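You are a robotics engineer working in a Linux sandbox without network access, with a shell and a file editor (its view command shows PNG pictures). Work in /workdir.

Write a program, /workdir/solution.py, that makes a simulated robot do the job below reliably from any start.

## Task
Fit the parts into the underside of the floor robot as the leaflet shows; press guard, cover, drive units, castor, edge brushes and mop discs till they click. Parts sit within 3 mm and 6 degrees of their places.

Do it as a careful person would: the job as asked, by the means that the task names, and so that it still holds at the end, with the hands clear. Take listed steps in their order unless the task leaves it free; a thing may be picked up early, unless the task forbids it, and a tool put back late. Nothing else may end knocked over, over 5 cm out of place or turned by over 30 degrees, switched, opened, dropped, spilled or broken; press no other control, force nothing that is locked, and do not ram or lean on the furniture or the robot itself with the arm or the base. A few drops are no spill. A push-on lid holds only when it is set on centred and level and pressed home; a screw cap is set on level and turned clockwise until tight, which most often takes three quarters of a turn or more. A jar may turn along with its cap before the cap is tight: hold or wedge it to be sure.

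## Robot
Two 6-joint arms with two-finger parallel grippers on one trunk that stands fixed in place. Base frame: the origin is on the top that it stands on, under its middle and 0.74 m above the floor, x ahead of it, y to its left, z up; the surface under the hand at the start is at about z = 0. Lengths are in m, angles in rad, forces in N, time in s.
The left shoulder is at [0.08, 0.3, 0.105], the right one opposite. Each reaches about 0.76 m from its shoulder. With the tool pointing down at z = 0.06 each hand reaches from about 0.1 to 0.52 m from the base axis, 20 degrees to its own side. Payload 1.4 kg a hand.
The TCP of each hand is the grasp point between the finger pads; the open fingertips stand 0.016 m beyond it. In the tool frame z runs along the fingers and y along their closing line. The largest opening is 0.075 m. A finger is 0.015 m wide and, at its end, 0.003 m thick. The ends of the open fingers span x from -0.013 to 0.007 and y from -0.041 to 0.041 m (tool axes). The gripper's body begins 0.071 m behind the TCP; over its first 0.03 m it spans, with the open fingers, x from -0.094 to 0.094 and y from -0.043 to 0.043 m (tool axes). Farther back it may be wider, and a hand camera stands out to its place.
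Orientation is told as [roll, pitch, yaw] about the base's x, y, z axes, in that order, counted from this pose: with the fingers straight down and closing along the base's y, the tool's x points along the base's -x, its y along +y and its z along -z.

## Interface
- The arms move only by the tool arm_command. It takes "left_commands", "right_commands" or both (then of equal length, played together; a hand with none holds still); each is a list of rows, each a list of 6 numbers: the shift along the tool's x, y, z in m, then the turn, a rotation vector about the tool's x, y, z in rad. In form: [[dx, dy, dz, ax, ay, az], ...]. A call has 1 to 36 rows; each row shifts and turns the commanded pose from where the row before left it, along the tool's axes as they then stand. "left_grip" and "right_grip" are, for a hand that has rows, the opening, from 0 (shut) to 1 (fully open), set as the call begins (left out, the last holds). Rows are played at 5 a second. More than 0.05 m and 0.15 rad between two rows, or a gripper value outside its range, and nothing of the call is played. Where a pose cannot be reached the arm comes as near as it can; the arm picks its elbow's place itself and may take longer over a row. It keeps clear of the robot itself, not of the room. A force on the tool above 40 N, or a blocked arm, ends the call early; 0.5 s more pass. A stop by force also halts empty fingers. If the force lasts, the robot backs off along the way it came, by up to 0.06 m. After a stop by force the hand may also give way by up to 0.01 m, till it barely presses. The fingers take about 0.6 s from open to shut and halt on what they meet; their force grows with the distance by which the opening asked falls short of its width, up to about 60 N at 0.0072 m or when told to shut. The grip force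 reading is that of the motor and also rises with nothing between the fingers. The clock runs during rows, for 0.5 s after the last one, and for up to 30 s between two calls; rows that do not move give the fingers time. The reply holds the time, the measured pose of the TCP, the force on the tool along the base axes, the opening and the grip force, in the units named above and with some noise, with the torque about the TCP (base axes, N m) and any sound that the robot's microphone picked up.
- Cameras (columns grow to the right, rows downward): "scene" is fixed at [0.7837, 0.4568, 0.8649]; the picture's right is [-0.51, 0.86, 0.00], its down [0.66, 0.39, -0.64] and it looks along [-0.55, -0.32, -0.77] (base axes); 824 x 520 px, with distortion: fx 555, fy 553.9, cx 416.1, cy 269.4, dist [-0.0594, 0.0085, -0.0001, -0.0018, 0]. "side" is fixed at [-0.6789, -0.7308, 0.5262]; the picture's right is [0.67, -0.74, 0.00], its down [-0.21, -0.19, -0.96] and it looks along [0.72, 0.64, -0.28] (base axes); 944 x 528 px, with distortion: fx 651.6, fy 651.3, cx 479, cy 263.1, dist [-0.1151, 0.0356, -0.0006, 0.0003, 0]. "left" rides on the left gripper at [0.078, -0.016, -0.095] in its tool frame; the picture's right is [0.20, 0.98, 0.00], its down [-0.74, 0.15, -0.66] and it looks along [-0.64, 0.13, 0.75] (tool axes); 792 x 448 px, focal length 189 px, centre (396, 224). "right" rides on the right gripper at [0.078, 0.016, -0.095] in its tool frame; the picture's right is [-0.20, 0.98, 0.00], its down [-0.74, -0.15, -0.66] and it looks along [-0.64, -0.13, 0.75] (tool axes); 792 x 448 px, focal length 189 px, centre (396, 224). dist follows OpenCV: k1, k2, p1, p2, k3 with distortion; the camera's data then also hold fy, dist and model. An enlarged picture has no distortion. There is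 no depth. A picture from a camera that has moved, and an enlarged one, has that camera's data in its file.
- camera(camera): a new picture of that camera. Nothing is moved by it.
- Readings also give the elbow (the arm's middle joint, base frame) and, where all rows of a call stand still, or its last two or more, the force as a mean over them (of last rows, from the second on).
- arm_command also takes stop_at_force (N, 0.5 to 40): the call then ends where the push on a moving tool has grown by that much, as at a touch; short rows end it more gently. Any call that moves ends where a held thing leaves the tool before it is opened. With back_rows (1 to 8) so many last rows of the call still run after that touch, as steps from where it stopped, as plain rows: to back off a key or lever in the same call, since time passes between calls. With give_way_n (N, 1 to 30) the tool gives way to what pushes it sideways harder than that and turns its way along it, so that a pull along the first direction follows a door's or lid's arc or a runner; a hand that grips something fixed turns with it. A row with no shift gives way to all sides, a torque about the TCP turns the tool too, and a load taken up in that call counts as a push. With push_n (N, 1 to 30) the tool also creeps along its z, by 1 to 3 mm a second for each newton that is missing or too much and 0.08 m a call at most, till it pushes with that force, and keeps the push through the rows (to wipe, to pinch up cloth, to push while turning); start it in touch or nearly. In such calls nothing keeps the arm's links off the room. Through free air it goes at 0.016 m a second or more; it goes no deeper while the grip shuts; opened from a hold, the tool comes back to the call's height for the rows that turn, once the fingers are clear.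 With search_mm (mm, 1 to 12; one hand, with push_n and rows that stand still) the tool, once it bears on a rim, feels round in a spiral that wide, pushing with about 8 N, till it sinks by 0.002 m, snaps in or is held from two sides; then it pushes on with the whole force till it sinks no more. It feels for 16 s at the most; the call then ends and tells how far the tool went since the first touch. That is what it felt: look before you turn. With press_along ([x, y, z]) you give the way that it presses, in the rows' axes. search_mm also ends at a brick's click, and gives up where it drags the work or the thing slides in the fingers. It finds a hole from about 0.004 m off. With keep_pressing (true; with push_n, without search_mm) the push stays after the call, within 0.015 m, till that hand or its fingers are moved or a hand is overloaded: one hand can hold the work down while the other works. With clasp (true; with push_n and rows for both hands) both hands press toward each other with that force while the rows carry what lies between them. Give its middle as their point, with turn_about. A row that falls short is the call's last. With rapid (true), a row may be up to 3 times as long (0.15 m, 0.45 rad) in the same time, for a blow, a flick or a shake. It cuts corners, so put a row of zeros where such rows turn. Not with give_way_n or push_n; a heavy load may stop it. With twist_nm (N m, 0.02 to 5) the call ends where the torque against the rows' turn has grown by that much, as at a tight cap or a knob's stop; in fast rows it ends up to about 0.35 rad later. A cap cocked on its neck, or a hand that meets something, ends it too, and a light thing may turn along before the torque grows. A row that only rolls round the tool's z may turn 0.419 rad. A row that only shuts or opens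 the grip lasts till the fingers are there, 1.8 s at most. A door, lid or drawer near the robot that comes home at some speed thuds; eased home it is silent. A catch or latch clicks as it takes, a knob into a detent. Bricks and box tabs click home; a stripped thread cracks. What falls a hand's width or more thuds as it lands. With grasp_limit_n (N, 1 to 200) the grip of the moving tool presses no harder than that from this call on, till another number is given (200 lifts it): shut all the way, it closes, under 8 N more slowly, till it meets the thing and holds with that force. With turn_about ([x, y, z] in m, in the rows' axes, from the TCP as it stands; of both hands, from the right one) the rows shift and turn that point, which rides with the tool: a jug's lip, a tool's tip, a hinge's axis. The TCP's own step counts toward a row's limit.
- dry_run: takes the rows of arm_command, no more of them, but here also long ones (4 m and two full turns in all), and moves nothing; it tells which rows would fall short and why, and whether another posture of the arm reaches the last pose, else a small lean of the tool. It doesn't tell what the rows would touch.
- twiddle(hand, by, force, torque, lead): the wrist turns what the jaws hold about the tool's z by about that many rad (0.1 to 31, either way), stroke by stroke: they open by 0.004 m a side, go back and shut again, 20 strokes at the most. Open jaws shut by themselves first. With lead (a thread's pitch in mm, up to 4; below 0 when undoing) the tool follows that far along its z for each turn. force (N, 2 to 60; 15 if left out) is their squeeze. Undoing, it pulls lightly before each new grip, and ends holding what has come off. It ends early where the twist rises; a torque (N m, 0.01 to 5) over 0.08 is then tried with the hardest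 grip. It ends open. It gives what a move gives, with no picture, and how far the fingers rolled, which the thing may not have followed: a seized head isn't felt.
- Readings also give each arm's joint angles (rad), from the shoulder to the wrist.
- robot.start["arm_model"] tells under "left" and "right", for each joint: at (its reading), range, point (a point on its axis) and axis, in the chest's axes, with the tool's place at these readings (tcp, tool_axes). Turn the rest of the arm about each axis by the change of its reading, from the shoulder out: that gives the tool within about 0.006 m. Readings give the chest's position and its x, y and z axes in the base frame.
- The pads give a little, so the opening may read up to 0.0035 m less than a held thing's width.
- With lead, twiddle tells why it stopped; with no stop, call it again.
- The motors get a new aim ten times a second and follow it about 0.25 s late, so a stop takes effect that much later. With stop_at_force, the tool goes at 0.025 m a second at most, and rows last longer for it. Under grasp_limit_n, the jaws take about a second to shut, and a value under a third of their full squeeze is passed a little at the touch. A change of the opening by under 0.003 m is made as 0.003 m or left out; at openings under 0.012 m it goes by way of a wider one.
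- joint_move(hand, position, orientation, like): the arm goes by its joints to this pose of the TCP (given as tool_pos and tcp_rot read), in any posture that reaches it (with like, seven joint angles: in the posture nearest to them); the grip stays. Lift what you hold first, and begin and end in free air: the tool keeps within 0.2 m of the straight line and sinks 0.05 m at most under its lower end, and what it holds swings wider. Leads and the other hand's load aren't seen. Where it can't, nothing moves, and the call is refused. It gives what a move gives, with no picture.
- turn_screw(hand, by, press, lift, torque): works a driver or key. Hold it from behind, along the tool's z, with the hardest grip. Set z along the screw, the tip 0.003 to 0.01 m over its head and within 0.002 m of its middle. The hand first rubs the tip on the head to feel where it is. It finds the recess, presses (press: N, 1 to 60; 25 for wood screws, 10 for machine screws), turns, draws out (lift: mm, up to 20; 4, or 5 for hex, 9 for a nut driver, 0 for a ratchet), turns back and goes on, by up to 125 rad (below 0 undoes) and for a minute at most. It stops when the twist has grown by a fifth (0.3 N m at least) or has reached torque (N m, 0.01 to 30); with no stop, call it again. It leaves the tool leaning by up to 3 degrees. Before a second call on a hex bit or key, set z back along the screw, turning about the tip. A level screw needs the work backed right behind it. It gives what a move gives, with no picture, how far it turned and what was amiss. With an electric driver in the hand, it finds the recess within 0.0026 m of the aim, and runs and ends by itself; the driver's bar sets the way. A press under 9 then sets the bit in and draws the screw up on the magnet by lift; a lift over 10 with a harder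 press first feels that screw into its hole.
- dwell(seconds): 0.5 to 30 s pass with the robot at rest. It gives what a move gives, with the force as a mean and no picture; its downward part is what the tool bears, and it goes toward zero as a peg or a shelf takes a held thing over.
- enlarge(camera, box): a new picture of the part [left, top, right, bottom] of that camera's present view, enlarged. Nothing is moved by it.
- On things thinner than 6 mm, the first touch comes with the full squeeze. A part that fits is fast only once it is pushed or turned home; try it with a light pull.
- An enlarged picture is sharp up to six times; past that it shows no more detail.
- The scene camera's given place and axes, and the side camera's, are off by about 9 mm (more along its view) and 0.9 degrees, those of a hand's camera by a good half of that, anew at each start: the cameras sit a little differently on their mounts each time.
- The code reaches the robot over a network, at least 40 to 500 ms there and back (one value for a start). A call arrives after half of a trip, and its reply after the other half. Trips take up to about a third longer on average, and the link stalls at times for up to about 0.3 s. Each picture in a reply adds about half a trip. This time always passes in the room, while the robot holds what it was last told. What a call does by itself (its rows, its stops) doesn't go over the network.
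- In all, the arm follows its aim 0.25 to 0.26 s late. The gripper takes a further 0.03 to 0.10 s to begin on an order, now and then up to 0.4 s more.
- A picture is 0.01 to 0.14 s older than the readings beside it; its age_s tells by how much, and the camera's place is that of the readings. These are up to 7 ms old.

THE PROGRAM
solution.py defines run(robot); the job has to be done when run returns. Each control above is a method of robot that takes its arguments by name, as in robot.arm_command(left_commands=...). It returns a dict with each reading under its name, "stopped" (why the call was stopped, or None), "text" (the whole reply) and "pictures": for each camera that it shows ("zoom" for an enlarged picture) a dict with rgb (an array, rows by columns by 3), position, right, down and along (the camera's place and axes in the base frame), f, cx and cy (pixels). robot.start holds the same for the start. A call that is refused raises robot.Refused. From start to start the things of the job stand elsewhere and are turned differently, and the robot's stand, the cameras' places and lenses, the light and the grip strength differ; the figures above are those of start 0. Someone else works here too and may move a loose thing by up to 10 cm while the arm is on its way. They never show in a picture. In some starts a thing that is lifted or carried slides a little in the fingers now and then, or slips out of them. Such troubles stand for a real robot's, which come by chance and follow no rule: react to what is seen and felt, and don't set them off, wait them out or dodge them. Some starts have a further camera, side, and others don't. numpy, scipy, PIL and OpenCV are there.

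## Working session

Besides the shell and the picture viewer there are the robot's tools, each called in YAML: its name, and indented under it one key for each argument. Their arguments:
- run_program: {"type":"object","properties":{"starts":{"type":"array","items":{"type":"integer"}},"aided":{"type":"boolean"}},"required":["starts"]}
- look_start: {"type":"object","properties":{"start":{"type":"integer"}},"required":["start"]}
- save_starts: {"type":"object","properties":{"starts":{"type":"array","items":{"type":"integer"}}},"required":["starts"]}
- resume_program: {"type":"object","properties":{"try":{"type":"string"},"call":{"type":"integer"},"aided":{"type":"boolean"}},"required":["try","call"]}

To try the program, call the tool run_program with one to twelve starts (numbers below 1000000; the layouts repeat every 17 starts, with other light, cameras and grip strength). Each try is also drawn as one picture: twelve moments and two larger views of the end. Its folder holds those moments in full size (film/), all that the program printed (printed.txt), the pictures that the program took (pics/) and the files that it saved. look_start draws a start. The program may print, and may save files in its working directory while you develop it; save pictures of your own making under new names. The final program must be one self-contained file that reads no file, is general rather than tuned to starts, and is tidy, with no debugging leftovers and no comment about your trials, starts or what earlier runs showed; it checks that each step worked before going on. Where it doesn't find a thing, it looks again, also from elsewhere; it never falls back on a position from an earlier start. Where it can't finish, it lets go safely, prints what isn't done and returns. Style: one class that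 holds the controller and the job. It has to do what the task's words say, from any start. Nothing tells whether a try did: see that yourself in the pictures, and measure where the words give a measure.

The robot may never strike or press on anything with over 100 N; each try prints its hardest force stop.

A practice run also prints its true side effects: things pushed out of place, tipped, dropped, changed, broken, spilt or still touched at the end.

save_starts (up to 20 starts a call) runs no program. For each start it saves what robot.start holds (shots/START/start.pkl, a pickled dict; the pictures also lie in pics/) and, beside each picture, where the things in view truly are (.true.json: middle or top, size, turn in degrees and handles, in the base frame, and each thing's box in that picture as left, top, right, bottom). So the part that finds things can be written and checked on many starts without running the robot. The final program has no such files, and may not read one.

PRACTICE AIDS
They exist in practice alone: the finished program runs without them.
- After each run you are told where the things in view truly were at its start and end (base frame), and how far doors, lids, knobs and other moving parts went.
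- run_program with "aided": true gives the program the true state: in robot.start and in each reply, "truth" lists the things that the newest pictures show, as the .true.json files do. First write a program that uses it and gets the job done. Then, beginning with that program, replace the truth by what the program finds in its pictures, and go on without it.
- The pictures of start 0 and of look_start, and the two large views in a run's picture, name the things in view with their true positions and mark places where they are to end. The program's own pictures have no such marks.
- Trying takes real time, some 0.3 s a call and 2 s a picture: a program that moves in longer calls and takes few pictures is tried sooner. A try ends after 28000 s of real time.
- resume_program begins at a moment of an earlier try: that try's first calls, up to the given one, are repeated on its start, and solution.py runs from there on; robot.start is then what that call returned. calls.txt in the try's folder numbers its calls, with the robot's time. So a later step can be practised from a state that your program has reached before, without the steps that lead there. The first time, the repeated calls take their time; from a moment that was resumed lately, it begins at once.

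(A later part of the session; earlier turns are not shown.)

```bash
cd /workdir; ls dev dev/src runs tmp | head -120; wc -l dev/src/*
```

```text
dev:
__pycache__
ba_finger.py
ba_parts.py
ba_robot.py
ba_robot2.py
kin.py
kinerr.py
lib.py
mont.py
src
t.py
truth.py
vis0.py

dev/src:
a_geom.py
b_shapes.py
c_models.py
d_vision.py
e_arm.py
f_parts.py
g_control.py
h_look.py

runs:
002_start16
004_start0
005_start0
005_start2
006_start0
007_start0
007_start17
007_start34
007_start51
008_start2
009_start2
010_start2
011_start0
011_start2

tmp:
all_39d1fe.py
all_ab6e1e.py
ba.pkl
fit_battery.pkl
fit_brush.pkl
fit_castor.pkl
fit_cover.pkl
fit_drive.pkl
fit_dust.pkl
fit_filt.pkl
fit_guard.pkl
fit_mop.pkl
fit_roller.pkl
m1.png
m2.png
m3.png
robot_fit.pkl
robot_obs.pkl
  100 dev/src/a_geom.py
  144 dev/src/b_shapes.py
   93 dev/src/c_models.py
  201 dev/src/d_vision.py
  176 dev/src/e_arm.py
   89 dev/src/f_parts.py
  187 dev/src/g_control.py
  143 dev/src/h_look.py
 1133 total
```

```bash
cd /workdir; cat dev/src/a_geom.py dev/src/b_shapes.py dev/src/c_models.py
```

```text
"""Fits thirteen parts into the underside of a floor robot, in the order of its leaflet.

Everything is located by fitting edge models to enlarged pictures. The hand cameras are
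calibrated against the fingers and the floor robot, so that each pick and each insertion
is steered by what one picture shows of both the part and its place.
"""
from itertools import product
from types import SimpleNamespace as Record

import cv2
import numpy as np
from scipy.optimize import least_squares
from scipy.spatial.transform import Rotation

MM = 0.001
X_AXIS, Y_AXIS, Z_AXIS = np.eye(3)
TOOL_DOWN = np.diag([-1.0, 1.0, -1.0])


# ---------------------------------------------------------------- poses

def norm(v):
    return np.sqrt(np.sum(np.square(v), axis=-1))


def unit(v):
    return v / (norm(v)[..., None] + 1e-12)


def cross(a, b):
    a, b = np.asarray(a), np.asarray(b)
    return a[..., [1, 2, 0]] * b[..., [2, 0, 1]] - a[..., [2, 0, 1]] * b[..., [1, 2, 0]]


def rot(vector):
    """Rotation matrices of one or many rotation vectors."""
    return Rotation.from_rotvec(vector).as_matrix()


def rotvec(matrix):
    return Rotation.from_matrix(matrix).as_rotvec()


def pose(rotation=np.eye(3), position=(0.0, 0.0, 0.0)):
    """One or many 4 x 4 poses."""
    rotation, position = np.asarray(rotation), np.asarray(position)
    out = np.zeros(np.broadcast_shapes(rotation.shape[:-2], position.shape[:-1]) + (4, 4))
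    out[..., :3, :3], out[..., :3, 3], out[..., 3, 3] = rotation, position, 1.0
    return out


def shift(x=0.0, y=0.0, z=0.0):
    return pose(position=(x, y, z))


def spin(angle, axis=Z_AXIS):
    return pose(rot(np.multiply.outer(angle, axis)))


def inverse(poses):
    back = np.swapaxes(poses[..., :3, :3], -1, -2)
    return pose(back, -(back @ poses[..., :3, 3:])[..., 0])


def carry(poses, points):
    """Points (n x 3, or one) moved by one or many poses."""
    points = np.asarray(points, float)
    if points.ndim == 1:
        return poses[..., :3, :3] @ points + poses[..., :3, 3]
    return points @ np.swapaxes(poses[..., :3, :3], -1, -2) + poses[..., None, :3, 3]


def nudge(poses, step, pivot=np.zeros(3)):
    """Poses shifted by step[:3] and turned by step[3:], along outer axes, about an own point."""
    step = np.asarray(step, float)
    turned = rot(step[..., 3:]) @ poses[..., :3, :3]
    return pose(turned, carry(poses, pivot) + step[..., :3] - turned @ pivot)


def gap(start, end, pivot=np.zeros(3)):
    """The step that nudges start into end."""
    turn = rotvec(end[..., :3, :3] @ np.swapaxes(start[..., :3, :3], -1, -2))
    return np.concatenate([carry(end, pivot) - carry(start, pivot), turn], axis=-1)


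def between(start, end, count):
    """So many evenly spaced poses after start, the last being end."""
    return nudge(start, np.outer(np.arange(1, count + 1) / count, gap(start, end)))


def swing(source, target):
    """The rotation vector of the shortest turn from one direction to another."""
    axis = cross(source, target)
    return unit(axis) * np.arctan2(norm(axis), np.sum(source * target, axis=-1))[..., None]


def framed(rotation, sigmas):
    """Information matrix of six standard deviations that are given along other axes."""
    axes = np.kron(np.eye(2), rotation)
    return axes @ np.diag(np.asarray(sigmas, float) ** -2) @ axes.T


# ---------------------------------------------------------------- shapes (built in mm, kept in m)

NONE, ORANGE, NAVY, SKY, GREY, SLATE, BLACK, WHITE, GREEN, BEIGE, CLEAR = range(11)


def spread(starts, ends, spacing):
    """Evenly spaced points on segments, and the segment of each."""
    counts = np.maximum(1, np.round(norm(ends - starts) / spacing)).astype(int)
    which = np.repeat(np.arange(len(counts)), counts)
    share = np.concatenate([(np.arange(n) + 0.7) / (n + 0.4) for n in counts])
    return starts[which] + share[:, None] * (ends - starts)[which], which


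def wire(corners, facing=Z_AXIS, step=0, closed=True, spacing=3.0):
    """Edges drawn on a surface. step: 1 if the inside is darker, -1 if it is lighter."""
    corners = np.asarray(corners, float)
    starts, ends = (corners, np.roll(corners, -1, 0)) if closed else (corners[:-1], corners[1:])
    points, which = spread(starts, ends, spacing)
    count = len(points)
    return dict(points=points * MM, tangents=unit(ends - starts)[which],
                normals=np.tile(facing, (count, 2, 1)), paints=np.full((count, 2), NONE),
                crease=np.ones(count, bool), bevel=np.zeros(count), step=np.full(count, step))


def patch(points, paint, facing=Z_AXIS):
    """Surface points of a known colour."""
    points = np.asarray(points, float).reshape(-1, 3)
    return dict(skin=points * MM, skin_normals=np.broadcast_to(facing, points.shape),
                skin_paints=np.full(len(points), paint))


def solid(rings, paints, bevel=0.0, spacing=3.0, edges=True, opaque=True):
    """A convex body over rings of corners. paints: of its bottom, each band and its top."""
    rings = np.asarray(rings, float)
    levels, sides = rings.shape[:2]
    paints = np.broadcast_to(paints, levels + 1)
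    ahead = np.roll(rings, -1, 1)
    bands = unit(cross(ahead[1:] - rings[:-1], rings[1:] - ahead[:-1]))
    up = unit(cross(rings[0], ahead[0]).sum(0))
    faces = np.concatenate([np.tile(-up, (1, sides, 1)), bands, np.tile(up, (1, sides, 1))])
    colours = np.repeat(paints[:, None], sides, 1)
    starts = np.concatenate([rings, rings[:-1]]).reshape(-1, 3)
    ends = np.concatenate([ahead, rings[1:]]).reshape(-1, 3)
    normals = np.stack([np.concatenate([faces[1:], np.roll(bands, 1, 1)]),
                        np.concatenate([faces[:-1], bands])], 2).reshape(-1, 2, 3)
    pairs = np.stack([np.concatenate([colours[1:], colours[1:-1]]),
                      np.concatenate([colours[:-1], colours[1:-1]])], 2).reshape(-1, 2)
    crease = (np.sum(normals[:, 0] * normals[:, 1], 1) < 0.85) | (pairs[:, 0] != pairs[:, 1])
    points, which = spread(starts, ends, spacing)
    planes = np.concatenate([[-up], bands.reshape(-1, 3), [up]])
    through = np.concatenate([rings[:1, 0], rings[:-1].reshape(-1, 3), rings[-1:, 0]])
    piece = dict(corners=rings.reshape(-1, 3) * MM)
    if opaque:
        piece["hull"] = planes, np.sum(planes * through, 1) * MM, piece["corners"]
    if edges:
        piece.update(points=(points - bevel * normals[which].sum(1)) * MM,
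                     tangents=unit(ends - starts)[which], normals=normals[which],
                     paints=pairs[which], crease=crease[which],
                     bevel=np.full(len(which), bevel * MM), step=np.zeros(len(which), int))
    hubs = np.repeat(rings.mean(1)[:, None], sides, 1)
    lower, upper = np.concatenate([hubs[:1], rings]), np.concatenate([rings, hubs[-1:]])
    shares = (0.15, 0.38, 0.62, 0.85) if sides == 4 else (0.3, 0.7)
    skin = np.stack([(1 - a) * strip + a * np.roll(strip, -1, 1)
                     for b in shares for strip in [(1 - b) * lower + b * upper]
                     for a in (shares if sides == 4 else (0.5,))])
    wide = (norm(upper - lower) > 3.0) & (colours != NONE)
    wide &= (np.arange(sides) % max(1, sides // 16) == 0)
    piece.update(skin=skin[:, wide].reshape(-1, 3) * MM,
                 skin_normals=np.tile(faces[wide], (len(skin), 1)),
                 skin_paints=np.tile(colours[wide], len(skin)))
    return piece


def oblong(length, width, z=0.0, x=0.0, y=0.0):
    return np.array([(1, 1, 0), (-1, 1, 0), (-1, -1, 0), (1, -1, 0)]) * [length / 2, width / 2, 0] + [x, y, z]


def circle(radius, z=0.0, x=0.0, y=0.0, sides=36):
    angles = np.arange(sides) * 2 * np.pi / sides
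    return np.stack([x + radius * np.cos(angles), y + radius * np.sin(angles), np.full(sides, z)], 1)


def block(length, width, low, high, paints, x=0.0, y=0.0, **options):
    return solid([oblong(length, width, z, x, y) for z in (low, high)], paints, **options)


def lathe(profile, paints, x=0.0, y=0.0, sides=36, place=np.eye(4), **options):
    """A turned body from (radius, height) pairs; place (in mm) sets its axis."""
    return solid([carry(place, circle(r, z, x, y, sides)) for r, z in profile], paints, **options)


def shape(*pieces):
    """One model out of solids, wires and patches."""
    empty = {**wire(oblong(1, 1)), **patch(np.zeros(3), NONE), "corners": np.zeros((0, 3))}
    model = Record(**{key: np.concatenate([value[:0]] + [p[key] for p in pieces if key in p])
                      for key, value in empty.items()})
    model.hulls = [p["hull"] for p in pieces if "hull" in p]
    owners = np.where(["hull" in p for p in pieces], np.cumsum(["hull" in p for p in pieces]) - 1, -1)
    model.owners = np.repeat(owners, [len(p.get("points", ())) for p in pieces])
    cloud = np.concatenate([model.corners, model.points])
    model.low, model.high = cloud.min(0), cloud.max(0)
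    model.centre = (model.low + model.high) / 2
    model.radius = norm(cloud - model.centre).max()
    return model


def hidden(points, eye, hulls, place=np.eye(4), owners=-1):
    """Which points a viewer at eye cannot see because of convex bodies that stand at place."""
    back = inverse(place)
    points, eye = carry(back, points), carry(back, eye)
    out = np.zeros(len(points), bool)
    sight = unit(eye - points)
    for number, (planes, offsets, corners) in enumerate(hulls):
        middle = corners.mean(0)
        near = norm(cross(middle - points, sight)) < norm(corners - middle).max()
        near = np.flatnonzero(near & (owners != number))
        if len(near):
            room = offsets - 0.25 * MM - points[near] @ planes.T
            rate = sight[near] @ planes.T
            reach = room / np.where(np.abs(rate) < 1e-9, 1e-9, rate)
            enter = np.where(rate <= -1e-9, reach, 0.0).max(1)
            leave = np.where(rate > -1e-9, reach, np.inf).min(1)
            out[near] |= enter < np.minimum(leave, norm(eye - points[near]))
    return out


def outline(model, eye):
    """The model's edge points that show from eye, with the colour on either side."""
    sight = eye - model.points
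    front = np.einsum("nkj,nj->nk", model.normals, sight) > 0
    rim = front[:, 0] ^ front[:, 1]
    index = np.flatnonzero(rim | (model.crease & front[:, 0]))
    rim, bisector = rim[index], unit(model.normals[index].sum(1))
    outward = unit(cross(model.tangents[index], sight[index]))
    outward *= np.sign(np.sum(outward * bisector, 1))[:, None]
    points = model.points[index] + model.bevel[index, None] * np.where(rim[:, None], outward, bisector)
    paints = np.where(front[index], model.paints[index], NONE)
    weight = np.where(~rim & (model.bevel[index] > 0), 0.3, 1.0)
    keep = ~hidden(points, eye, model.hulls, owners=model.owners[index])
    return Record(points=points[keep], tangents=model.tangents[index][keep], paints=paints[keep],
                  weight=weight[keep], step=model.step[index][keep], rim=rim[keep],
                  outward=outward[keep], index=index[keep])


# ---------------------------------------------------------------- the things of the job

ALONG_X = spin(np.pi / 2, Y_AXIS)
DECK_HEIGHT, BOARD_HEIGHT = 73 * MM, 12 * MM
POCKETS = {"battery": [(71.65, 37.7, 0, 68)], "roller": [(148.7, 33.75, 0, -2)],
           "dust box": [(66.9, 52.95, 0, -80)], "drive unit": [(29.65, 71.6, x, -4) for x in (108, -108)]}


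def deck_shape():
    """The floor robot's underside; x runs along the roller bay and y toward the castor."""
    pieces = [wire(oblong(length, width, 0, x, y), step=1)
              for pockets in POCKETS.values() for length, width, x, y in pockets]
    pieces.append(wire(circle(14.78, 0, 0, 116), step=1))
    for side in (1, -1):
        pieces += [wire(circle(2.9, 0.1, side * 127 * np.cos(a), 127 * np.sin(a), 10), step=-1)
                   for a in np.radians([64, 22, -25, -75])]
        pieces += [wire(oblong(12.15, 14.1, 0.1, side * 32, 111), step=-1),
                   lathe([(7.6, 0), (7.6, 9.7)], [NONE, WHITE, WHITE], side * 69, -82, 16),
                   lathe([(5.0, 0), (5.0, 9.4)], NONE, side * 84, 83, 10)]
    return shape(*pieces, lathe([(136.55, -18.8), (136.55, -1.05), (135.85, -0.05)],
                                [WHITE, NONE, NONE, NONE], sides=96, spacing=9),
                 patch([circle(r, sides=24) for r in (45, 90, 115, 130)], SLATE),
                 patch(circle(152, -61, sides=48), GREEN))


def board_shape():
    return shape(wire(oblong(774, 314, 12), spacing=8),
                 patch([oblong(x, y, 12) for x in (400, 560, 750) for y in (60, 180, 295)], GREEN))


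def leaflet_shape():
    """The leaning sheet; its foot runs along x and it leans toward y."""
    lean = spin(np.radians(66), X_AXIS)
    return shape(solid([carry(lean, oblong(420, 290, z, y=145)) for z in (-2, 0)], WHITE, spacing=10))


def roller_shape():
    pieces = [block(11.7, 33, 0, 22, GREY, x=x, bevel=1.0, spacing=2.0) for x in (68.15, -68.15)]
    pieces.append(lathe([(11.8, -62), (11.8, 62)], [NONE, ORANGE, NONE], sides=16,
                        place=shift(z=15.5) @ ALONG_X, edges=False))
    for number, half in product(range(-2, 3), (-1, 1)):
        stations = np.sort(half * np.linspace(0, 59.5, 4))
        angles = np.radians(51 + 60 * number - 35 * np.abs(stations) / 59.5)
        rings = [carry(shift(z=15.5) @ spin(-a, X_AXIS) @ ALONG_X, oblong(3.4, 3.4, x, x=-13.6))
                 for x, a in zip(stations, angles)]
        pieces.append(solid(rings, BLACK if number % 2 else WHITE, spacing=10, opaque=False))
    return shape(*pieces)


def frame_shape(outer, inner, height, paint, bevel, inside=NONE):
    """A body whose top is a rim around an opening."""
    body = block(*outer, 0, height, [NONE, paint, NONE], bevel=bevel)
    rim = wire(oblong(*np.add(outer, inner) / 2, height), spacing=10)["points"] / MM
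    middle = [oblong(*np.multiply(inner, share), height - 1) for share in (0.25, 0.5, 0.75)]
    return shape(body, wire(oblong(*inner, height)), patch(rim, paint),
                 *([patch(middle, inside)] if inside else []))


def drive_shape():
    axle = shift(z=30) @ ALONG_X
    hubs = [piece for side in (1, -1) for piece in (
        wire(carry(axle, circle(15, side * 9.1)), side * X_AXIS),
        patch([(side * 9.1, y, 38) for y in (-8, -3, 3, 8)], WHITE, side * X_AXIS),
        patch([(side * 9.1, 19 * np.sin(a), 30 + 19 * np.cos(a)) for a in np.linspace(-1.1, 1.1, 7)],
              BLACK, side * X_AXIS))]
    return shape(block(29, 71, 0, 34.3, GREY, bevel=1.0), *hubs,
                 lathe([(22.5, -9), (22.5, 9)], [NONE, BLACK, NONE], place=axle, edges=False))


def castor_shape():
    return shape(lathe([(13.3, 0), (14.5, 1.2), (14.5, 33), (13.4, 34.1)], BLACK),
                 lathe([(11.6, 34.1), (11, 39), (8.8, 43), (4, 46)], WHITE))


def brush_shape():
    return shape(lathe([(11.9, 0), (11.9, 19.9), (9.9, 22)], ORANGE, spacing=2.0))


def mop_shape():
    return shape(lathe([(28.5, 0), (28.5, 11), (28.5, 18), (25.6, 21)], [WHITE, WHITE, SKY, SKY, SKY]))


def hand_shape(opening):
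    """What the hand's own camera sees of the fingers and their rail, a little oversize."""
    def section(side, z, back, thickness):
        return oblong(6.5 - back, thickness + 2.5, z, (6.5 + back) / 2, side * (opening / MM + thickness) / 2)

    stations = [(-100, -75, 27), (-48, -64, 27), (-12, -30, 8.5), (17.5, -5, 2.5)]
    return shape(block(100, 130, -110, -60, BLACK, x=-44), *(
        solid([section(side, *station) for station in part], BLACK, edges=False)
        for side in (1, -1) for part in (stations[:3], stations[2:])))
```

```bash
cd /workdir; cat dev/src/d_vision.py dev/src/e_arm.py
```

```text
# ---------------------------------------------------------------- pictures

# Log red/green, log blue/green and log brightness of each paint, less those of the green board.
PAINT_MEANS = np.array([(0, 0, 0), (0.85, -0.5, -0.1), (-0.52, 0.78, -0.3), (-0.15, 0.44, 0.15),
                        (0.14, 0.17, 0.0), (0.17, 0.16, -0.35), (0.18, 0.15, -0.8), (0.19, 0.12, 0.55),
                        (0, 0, -0.1), (0.27, 0.03, 0.5), (0.11, 0.14, 0.05)], np.float32)
PAINT_SIGMAS = np.array([(99, 99, 99), (0.14, 0.22, 0.5), (0.18, 0.16, 0.5), (0.09, 0.07, 0.35),
                         (0.05, 0.045, 0.42), (0.05, 0.05, 0.28), (0.05, 0.05, 0.38), (0.035, 0.035, 0.35),
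                         (0.035, 0.035, 0.35), (0.05, 0.05, 0.35), (0.04, 0.05, 0.22)], np.float32)
TINT_AXES = np.array([(1, 0, 1 / 3), (-1, -1, 1 / 3), (0, 1, 1 / 3)], np.float32)


def tint(colours):
    return np.log(colours.astype(np.float32) + 8) @ TINT_AXES


def likeness(tints, paints):
    return (1 + np.sum(((tints - PAINT_MEANS[paints]) / PAINT_SIGMAS[paints]) ** 2, -1) / 12) ** -3


def board_tint(pictures):
    """The tint of the green board in one camera's pictures, or None if it does not show."""
    tints = np.concatenate([tint(cv2.blur(p["rgb"], (5, 5))[::4, ::4]).reshape(-1, 3) for p in pictures])
    green = tints[(tints[:, 0] + tints[:, 1] < -0.24) & (tints[:, :2] < -0.02).all(1)]
    return np.median(green, 0) if len(green) > 200 else None


def camera_pose(picture):
    axes = np.stack([picture["right"], picture["down"], picture["along"]], 1)
    return pose(Rotation.from_matrix(axes).as_matrix(), picture["position"])


def make_view(picture, place, blockers=(), balance=None):
    """A picture taken from place. blockers: (hulls, pose) pairs that stand in front of things."""
    return Record(image=cv2.GaussianBlur(picture["rgb"], (0, 0), 0.7), pose=place, f=picture["f"],
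                  middle=np.array([picture["cx"], picture["cy"]]) - 0.5, blockers=list(blockers),
                  balance=balance, tints=None, distances=None)


def pixels(view, local):
    """Pixels of points in the camera's axes, and which of them lie in the picture."""
    spots = local[..., :2] / np.maximum(local[..., 2:], 0.01) * view.f + view.middle
    height, width = view.image.shape[:2]
    inside = (spots > 3).all(-1) & (spots[..., 0] < width - 4) & (spots[..., 1] < height - 4)
    return spots, inside & (local[..., 2] > 0.02)


def blocked(view, points):
    out = np.zeros(len(points), bool)
    for hulls, place in view.blockers:
        out |= hidden(points, view.pose[:3, 3], hulls, place)
    return out


def visible_edges(model, place, view, most=400):
    edges = outline(model, carry(inverse(place), view.pose[:3, 3]))
    world = carry(place, edges.points)
    keep = np.flatnonzero(pixels(view, carry(inverse(view.pose), world))[1])
    keep = keep[~blocked(view, world[keep])]
    keep = keep[np.linspace(0, len(keep) - 1, min(most, len(keep))).astype(int)]
    return Record(**{key: value[keep] for key, value in vars(edges).items()})


def edge_lines(view, relative, edges):
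    """Edge points in the camera's axes, their pixels and their normals in the picture."""
    local = carry(relative, edges.points)
    way = edges.tangents @ np.swapaxes(relative[..., :3, :3], -1, -2)
    way = unit(way[..., :2] * local[..., 2:] - local[..., :2] * way[..., 2:])
    return local, pixels(view, local)[0], way[..., ::-1] * [-1, 1]


def edge_candidates(view, spots, normals, edges, reach):
    """Offsets and strengths of the brightness steps along each edge point's normal."""
    steps = np.arange(-reach - 3, reach + 4)
    line = spots[:, None] + steps[:, None] * normals[:, None]
    aside = (normals[:, ::-1] * [1.5, -1.5])[:, None]
    profile = sum(cv2.remap(view.image, (line + k * aside).astype(np.float32), None, cv2.INTER_LINEAR,
                            borderMode=cv2.BORDER_REPLICATE).astype(np.float32) for k in (-1, 0, 1)) / 3
    change = profile[:, 3:-1] - profile[:, 1:-3]
    size = norm(change)
    before, here, after = size[:, :-2], size[:, 1:-1], size[:, 2:]
    strength = here / (norm(profile[:, 3:-3]) + 25)
    peak = (here >= before) & (here > after) & (strength > 0.04)
    peak &= change[:, 1:-1].sum(2) * edges.step[:, None] >= 0
    offsets = steps[3:-3] + 0.5 * (before - after) / np.minimum(before - 2 * here + after, -1e-6)
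    strength = np.where(peak, np.minimum(strength / 0.2, 1.0), 0.0)
    if view.balance is not None:
        for side, colours in enumerate((profile[:, :-6], profile[:, 6:])):
            strength *= 0.2 + 0.8 * likeness(tint(colours) - view.balance, edges.paints[:, side, None])
    return np.where(peak, offsets, 0.0), strength


def match_edges(view, place, edges, blur, pivot):
    """For each edge point: how far its edge is off (pixels), how sure, and the Jacobian."""
    relative = inverse(view.pose) @ place
    local, spots, normals = edge_lines(view, relative, edges)
    offsets, strength = edge_candidates(view, spots, normals, edges, int(2.5 * blur + 2))
    chance = strength * np.exp(-0.5 * (offsets / blur) ** 2)
    rows, best = np.arange(len(spots)), chance.argmax(1)
    slope = np.c_[normals, -np.sum(normals * local[:, :2], 1) / local[:, 2]] * view.f / local[:, 2:]
    slope = slope @ view.pose[:3, :3].T
    lever = (edges.points - pivot) @ place[:3, :3].T
    return offsets[rows, best], chance[rows, best] / (chance.sum(1) + 0.1), np.c_[slope, cross(lever, slope)]


def refine(model, place, views, prior, blurs=(4, 3, 2, 1.5, 1, 1), anchor=None):
    """Fits the model's edges to the views. prior: information about the step from anchor."""
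    anchor = place if anchor is None else anchor
    found = Record(pose=place, support=0.0, count=0, information=prior)
    for stage, blur in enumerate(blurs):
        if stage % 3 == 0:
            seen = [(view, edges) for view in views
                    for edges in [visible_edges(model, found.pose, view)] if len(edges.points) > 5]
        if not seen:
            break
        weights = np.concatenate([edges.weight for _, edges in seen])
        for _ in range(2):
            offset, sure, jacobian = map(np.concatenate, zip(*(
                match_edges(view, found.pose, edges, blur, model.centre) for view, edges in seen)))
            scaled = jacobian.T * (sure * weights / (2.0 * blur ** 2))
            information = scaled @ jacobian + prior
            step = np.linalg.solve(information, scaled @ offset + prior @ gap(found.pose, anchor, model.centre))
            found = Record(pose=nudge(found.pose, step, model.centre), count=len(sure),
                           support=np.average(sure, weights=weights), information=information)
    return found


def view_tints(view):
    if view.tints is None:
        view.tints = tint(cv2.GaussianBlur(view.image, (0, 0), 1.2)) - view.balance
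    return view.tints


def edge_distances(view):
    """For eight directions, each pixel's distance to the nearest edge that faces that way."""
    if view.distances is None:
        smooth = cv2.GaussianBlur(np.log(view.image.astype(np.float32) + 20), (0, 0), 0.9)
        dx, dy = cv2.Sobel(smooth, -1, 1, 0), cv2.Sobel(smooth, -1, 0, 1)
        xx, yy, xy = (np.einsum("ijk,ijk->ij", a, b) for a, b in ((dx, dx), (dy, dy), (dx, dy)))
        angle, size = 0.5 * np.arctan2(2 * xy, xx - yy), 1000 * np.sqrt(np.hypot(xx - yy, 2 * xy))
        thin = cv2.Canny(*((size * f(angle)).astype(np.int16) for f in (np.cos, np.sin)), 170, 300, L2gradient=True)
        sector = np.where(thin > 0, np.floor(angle * 8 / np.pi).astype(np.int8) % 8, -1)
        view.distances = np.stack([np.minimum(cv2.distanceTransform(
            ((sector != k) & (sector != (k - 1) % 8)).astype(np.uint8), cv2.DIST_L2, 3) * 3, 255).astype(np.uint8)
            for k in range(8)])
    return view.distances


def visible_skin(model, place, view, most=80):
    eye = carry(inverse(place), view.pose[:3, 3])
    keep = np.flatnonzero(np.sum(unit(eye - model.skin) * model.skin_normals, 1) > 0.2)
    keep = keep[np.linspace(0, len(keep) - 1, min(most, len(keep))).astype(int)]
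    keep = keep[~hidden(model.skin[keep], eye, model.hulls) & ~blocked(view, carry(place, model.skin[keep]))]
    return model.skin[keep], model.skin_paints[keep]


def rate(model, middle, poses, views, blur):
    """How well colours and edges (within blur, in m) bear out poses that lie around middle."""
    colour, edge = np.zeros((2, len(poses))), np.zeros((2, len(poses)))
    for view in views:
        relative = (inverse(view.pose) @ poses).astype(np.float32)
        points, paints = visible_skin(model, middle, view)
        spots, inside = pixels(view, carry(relative, points))
        x, y = np.moveaxis(np.rint(spots * inside[..., None]).astype(int), -1, 0)
        colour += (likeness(view_tints(view)[y, x], paints) * inside).sum(1), inside.sum(1)
        edges = visible_edges(model, middle, view, 120)
        local, spots, normals = edge_lines(view, relative, edges)
        inside = pixels(view, local)[1]
        x, y = np.moveaxis(np.rint(spots * inside[..., None]).astype(int), -1, 0)
        sector = np.rint(np.arctan2(normals[..., 1], normals[..., 0]) * 8 / np.pi).astype(int) % 8
        off = edge_distances(view)[sector, y, x] / 3 / (1 + blur * view.f / np.maximum(local[..., 2], 0.02))
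        edge += (np.exp(-0.5 * off ** 2) * inside) @ edges.weight, inside @ edges.weight
    return [total / (0.7 * count + 0.3 * count.max() + 4) for total, count in (colour, edge)]


def anneal(model, start, covariance, views, rounds=6, count=160):
    """The best pose that a shrinking random search around start comes upon, and its rating."""
    random = np.random.default_rng(0)
    scale = np.r_[1, 1, 1, [0.6 * model.radius] * 3]
    precision = np.linalg.inv(covariance)
    mean, spread_now = np.zeros(6), covariance
    for _ in range(rounds):
        steps = mean + np.vstack([np.zeros(6), random.multivariate_normal(np.zeros(6), spread_now, count)])
        blur = max(0.3 * norm(np.sqrt(np.diag(spread_now)) * scale), 0.7 * MM)
        poses = nudge(start, steps, model.centre)
        score = np.mean(rate(model, poses[0], poses, views, blur), 0)
        order = np.argsort(0.003 * np.sum(steps @ precision * steps, 1) - score)[:count // 12]
        mean = np.average(steps[order], 0, np.arange(len(order), 0, -1) ** 2)
        spread_now = 0.7 * np.cov(steps[order].T) + 0.15 * spread_now
    return Record(pose=poses[order[0]], score=score[order[0]])


def locate(model, start, covariance, views, coarse=True):
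    """Search, then edge fit. quality is the product of the colour and edge ratings."""
    guess = anneal(model, start, covariance, views).pose if coarse else start
    found = refine(model, guess, views, np.linalg.inv(covariance), (6, 4, 3, 2, 1.5, 1, 1), start)
    found.colour, found.edge = (float(r[0]) for r in rate(model, found.pose, found.pose[None], views, 0.4 * MM))
    found.quality = np.sqrt(found.colour) * found.edge
    return found


# ---------------------------------------------------------------- arms

JOINT_LIMITS = np.array([[-2.583, -1.535, 0.035, -1.535, 0.035, -2.059],
                         [3.019, 2.059, 3.054, 1.535, 3.106, 2.059]])
WRIST = np.array([-0.044, 0.0, -0.1663])
UPPER_ARM, FOREARM, KINK = 0.264, np.hypot(0.245, 0.06), np.arctan2(0.06, 0.245)
ERROR_SIGMAS = np.r_[0.04, 0.02, 0.02, 0.04, 0.04, 0.04,    # joint zeros
                     0.03, 0.03, 0.012,                     # place of the shoulder
                     [0.004] * 3, [0.007] * 3,              # camera mount
                     [0.008] * 3]                           # sag of the three pitch joints


def links(side, q):
    """Poses of the six links and of the tool, for one or many sets of joint angles."""
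    offsets = [(0.06, 0.3 * side, 0), (0.02, 0, 0.105), (0, 0, UPPER_ARM), (-0.06, 0, 0.245), (0, 0, 0.074), (0, 0, 0)]
    axes = [-side * Z_AXIS, Y_AXIS, Y_AXIS, Y_AXIS, -side * X_AXIS, Y_AXIS]
    frames, frame = [], np.eye(4)
    for angle, offset, axis in zip(np.moveaxis(q, -1, 0), offsets, axes):
        frame = frame @ shift(*offset) @ spin(angle, axis)
        frames.append(frame)
    return frames + [frame @ spin(side * np.pi / 2, X_AXIS) @ shift(*-WRIST)]


def joint_angles(side, tools):
    """Elbow-up joint angles for tool poses, and how far they are from any limit (rad)."""
    x, y, z = np.moveaxis(carry(tools, WRIST) - [0.06, 0.3 * side, 0.105], -1, 0)
    heading = np.arctan2(y, x)
    local = spin(-heading)[..., :3, :3] @ tools[..., :3, :3]
    yaw = np.arccos(np.clip(-side * local[..., 1, 2], -1, 1))
    pitch = np.arctan2(local[..., 0, 2], local[..., 2, 2]) % (2 * np.pi)
    normal = np.stack([np.cos(pitch), 0 * pitch, -np.sin(pitch)], -1)
    roll = np.arctan2(side * np.sum(normal * local[..., 1], -1), np.sum(normal * local[..., 0], -1))
    out, up = np.hypot(x, y) - 0.02 - 0.074 * np.sin(pitch), z - 0.074 * np.cos(pitch)
    stretch = (out ** 2 + up ** 2 - UPPER_ARM ** 2 - FOREARM ** 2) / (2 * UPPER_ARM * FOREARM)
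    bend = np.arccos(np.clip(stretch, -1, 1))
    shoulder = np.arctan2(out, up) - np.arctan2(FOREARM * np.sin(bend), UPPER_ARM + FOREARM * np.cos(bend))
    q = np.stack([-side * heading, shoulder, bend + KINK, pitch - shoulder - bend - KINK, yaw, roll], -1)
    slack = np.minimum(q - JOINT_LIMITS[0], JOINT_LIMITS[1] - q).min(-1)
    return q, np.minimum(slack, np.minimum((bend - 0.35) / 3, np.sin(yaw) - 0.3))


def bending(q, errors):
    """How far the true joint angles are from the read ones."""
    fore = q[..., 1] + q[..., 2] - KINK
    levers = np.stack([np.sin(q[..., 1]), np.sin(fore), np.sin(fore + KINK + q[..., 3])], -1)
    torques = np.cumsum(levers[..., ::-1] * [0.3, 0.5, 0.7], -1)[..., ::-1]
    return errors[:6] + np.insert(torques * errors[15:], [0, 3, 3], 0.0, axis=-1)


def true_links(arm, q, errors=None):
    errors = arm.errors if errors is None else errors
    return [shift(*errors[6:9]) @ frame for frame in links(arm.side, q + bending(q, errors))]


def true_tool(arm, q):
    return true_links(arm, q)[-1]


def mount(arm, errors=None):
    """The camera's pose in the tool's axes."""
    errors = arm.errors if errors is None else errors
    return nudge(arm.given_mount, errors[9:15])


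def true_camera(arm, q, errors=None):
    return true_links(arm, q, errors)[-1] @ mount(arm, errors)


def solve(arm, tools):
    """The joint readings at which the tool truly has these poses, and their slack."""
    bent, slack = joint_angles(arm.side, shift(*-arm.errors[6:9]) @ tools)
    q = bent - bending(bent - bending(bent, arm.errors), arm.errors)
    return q, np.minimum(slack, np.minimum(q - JOINT_LIMITS[0], JOINT_LIMITS[1] - q).min(-1))


def jacobian(side, q):
    frames = links(side, q + np.vstack([np.zeros(6), 1e-6 * np.eye(6)]))[-1]
    return gap(frames[0], frames[1:]).T / 1e-6


def camera_jacobian(arm, q, point):
    """How a point that is fixed to the camera moves and turns with the arm's errors."""
    camera = true_camera(arm, q)
    pivot = carry(inverse(camera), point)
    return np.stack([gap(camera, true_camera(arm, q, arm.errors + step), pivot) / 1e-6
                     for step in 1e-6 * np.eye(len(arm.errors))], 1)


def calibrate(arm):
    """Fits the arm's errors to the camera poses that its pictures gave."""
    readings = np.array([s.q for s in arm.sightings])
    cameras = np.array([s.camera for s in arm.sightings])
    weights = np.array([s.weight for s in arm.sightings])

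    def misfit(errors):
        steps = (weights @ gap(cameras, true_camera(arm, readings, errors))[..., None])[..., 0]
        return np.r_[(steps / (1 + (norm(steps)[:, None] / 4) ** 2) ** 0.25).ravel(), errors / ERROR_SIGMAS]

    best = least_squares(misfit, arm.errors, x_scale=ERROR_SIGMAS)
    arm.errors, arm.covariance = best.x, np.linalg.inv(best.jac.T @ best.jac)


def rows_through(start, poses):
    """Rows for arm_command that lead from start through the poses."""
    steps = inverse(np.concatenate([[start], poses[:-1]])) @ poses
    return np.c_[steps[:, :3, 3], rotvec(steps[:, :3, :3])]


# ---------------------------------------------------------------- room for the arms

def bulk(length, width, low, high, x=0.0, y=0.0, rounded=0.0):
    """An obstacle (in mm): a box whose upright edges may be rounded."""
    return Record(pose=shift(x * MM, y * MM, (low + high) / 2 * MM), rounded=rounded * MM,
                  half=np.array([length, width, high - low]) * MM / 2)


def drum(radius, low, high, x=0.0, y=0.0):
    return bulk(2 * radius, 2 * radius, low, high, x, y, radius)


def placed(bulks, place):
    return [Record(pose=place @ b.pose, half=b.half, rounded=b.rounded) for b in bulks]


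def distance(points, body):
    local = np.abs((points - body.pose[:3, 3]) @ body.pose[:3, :3]) - body.half
    flat = local[:, :2] + body.rounded
    outside = np.c_[norm(np.maximum(flat, 0)) + np.minimum(flat.max(1), 0) - body.rounded, local[:, 2]]
    return norm(np.maximum(outside, 0)) + np.minimum(outside.max(1), 0)


def clearances(centres, radii, bulks, enough=0.03):
    """For each ball, the gap to the table or the nearest obstacle, up to what is enough."""
    points, radii = centres.reshape(-1, 3), np.broadcast_to(radii, centres.shape[:-1]).ravel()
    gaps = np.minimum(points[:, 2] - radii, enough)
    x, y, z = np.ascontiguousarray(points.T)
    reach = radii + enough
    for body in bulks:
        middle, size = body.pose[:3, 3], np.abs(body.pose[:3, :3]) @ body.half
        near = np.flatnonzero(z - reach < middle[2] + size[2])
        for along, axis in ((y, 1), (x, 0)):
            near = near[np.abs(along[near] - middle[axis]) < size[axis] + reach[near]]
        gaps[near] = np.minimum(gaps[near], distance(points[near], body) - radii[near])
    return gaps.reshape(centres.shape[:-1])


def finger_balls():
    """Balls (x, y, z, radius) that fill a finger whose inner face is y = 0."""
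    balls = []
    for z, count in ((14.5, 3), (10, 3), (4, 3), (-3, 3), (-11, 4), (-21, 4), (-33, 4), (-47, 4), (-58, 4)):
        radius = np.interp(z, [-50, -12, 16], [12.5, 4, 1.4])
        back = np.interp(z, [-60, -38, -10, 12, 16], [-88, -50, -26, -7, -5.5])
        balls += [(x, radius, z, radius) for x in np.linspace(back + radius, 5.5 - radius, count)]
    return np.array(balls) * MM


FINGER_BALLS = finger_balls()
PALM_BALLS = MM * np.array(
    [(x, y, -93, 22) for x in (-72, -44, -16) for y in (-21, 21)]
    + [(x, y, -77, 6) for x in (-88, 0) for y in (-40, 0, 40)]
    + [(-44, 0, -128, 35), (-44, 0, -166, 38), (15, 0, -135, 12), (45, 0, -122, 14)])
LINK_BALLS = {1: [(0, 0, z, 42) for z in (190, 264)], 2: [(-60, 0, z, 38) for z in (40, 110, 180, 245)],
              3: [(-40, 0, 74, 45)]}


def arm_balls(arm, q, opening, load=()):
    """Centres and radii of balls that fill the arm; the fingers come first, then the load."""
    frames = true_links(arm, q)
    finger = FINGER_BALLS + [0, opening / 2, 0, 0]
    hand = np.vstack([finger, finger * [1, -1, 1, 1], np.reshape(load, (-1, 4)), PALM_BALLS,
                      np.r_[arm.given_mount[:3, 3] + [3 * MM, 0, -5 * MM], 19 * MM]])
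    groups = [(frames[-1], hand)] + [(frames[k], np.array(balls) * MM) for k, balls in LINK_BALLS.items()]
    return (np.concatenate([carry(frame, balls[:, :3]) for frame, balls in groups], -2),
            np.concatenate([balls[:, 3] for _, balls in groups]))
```

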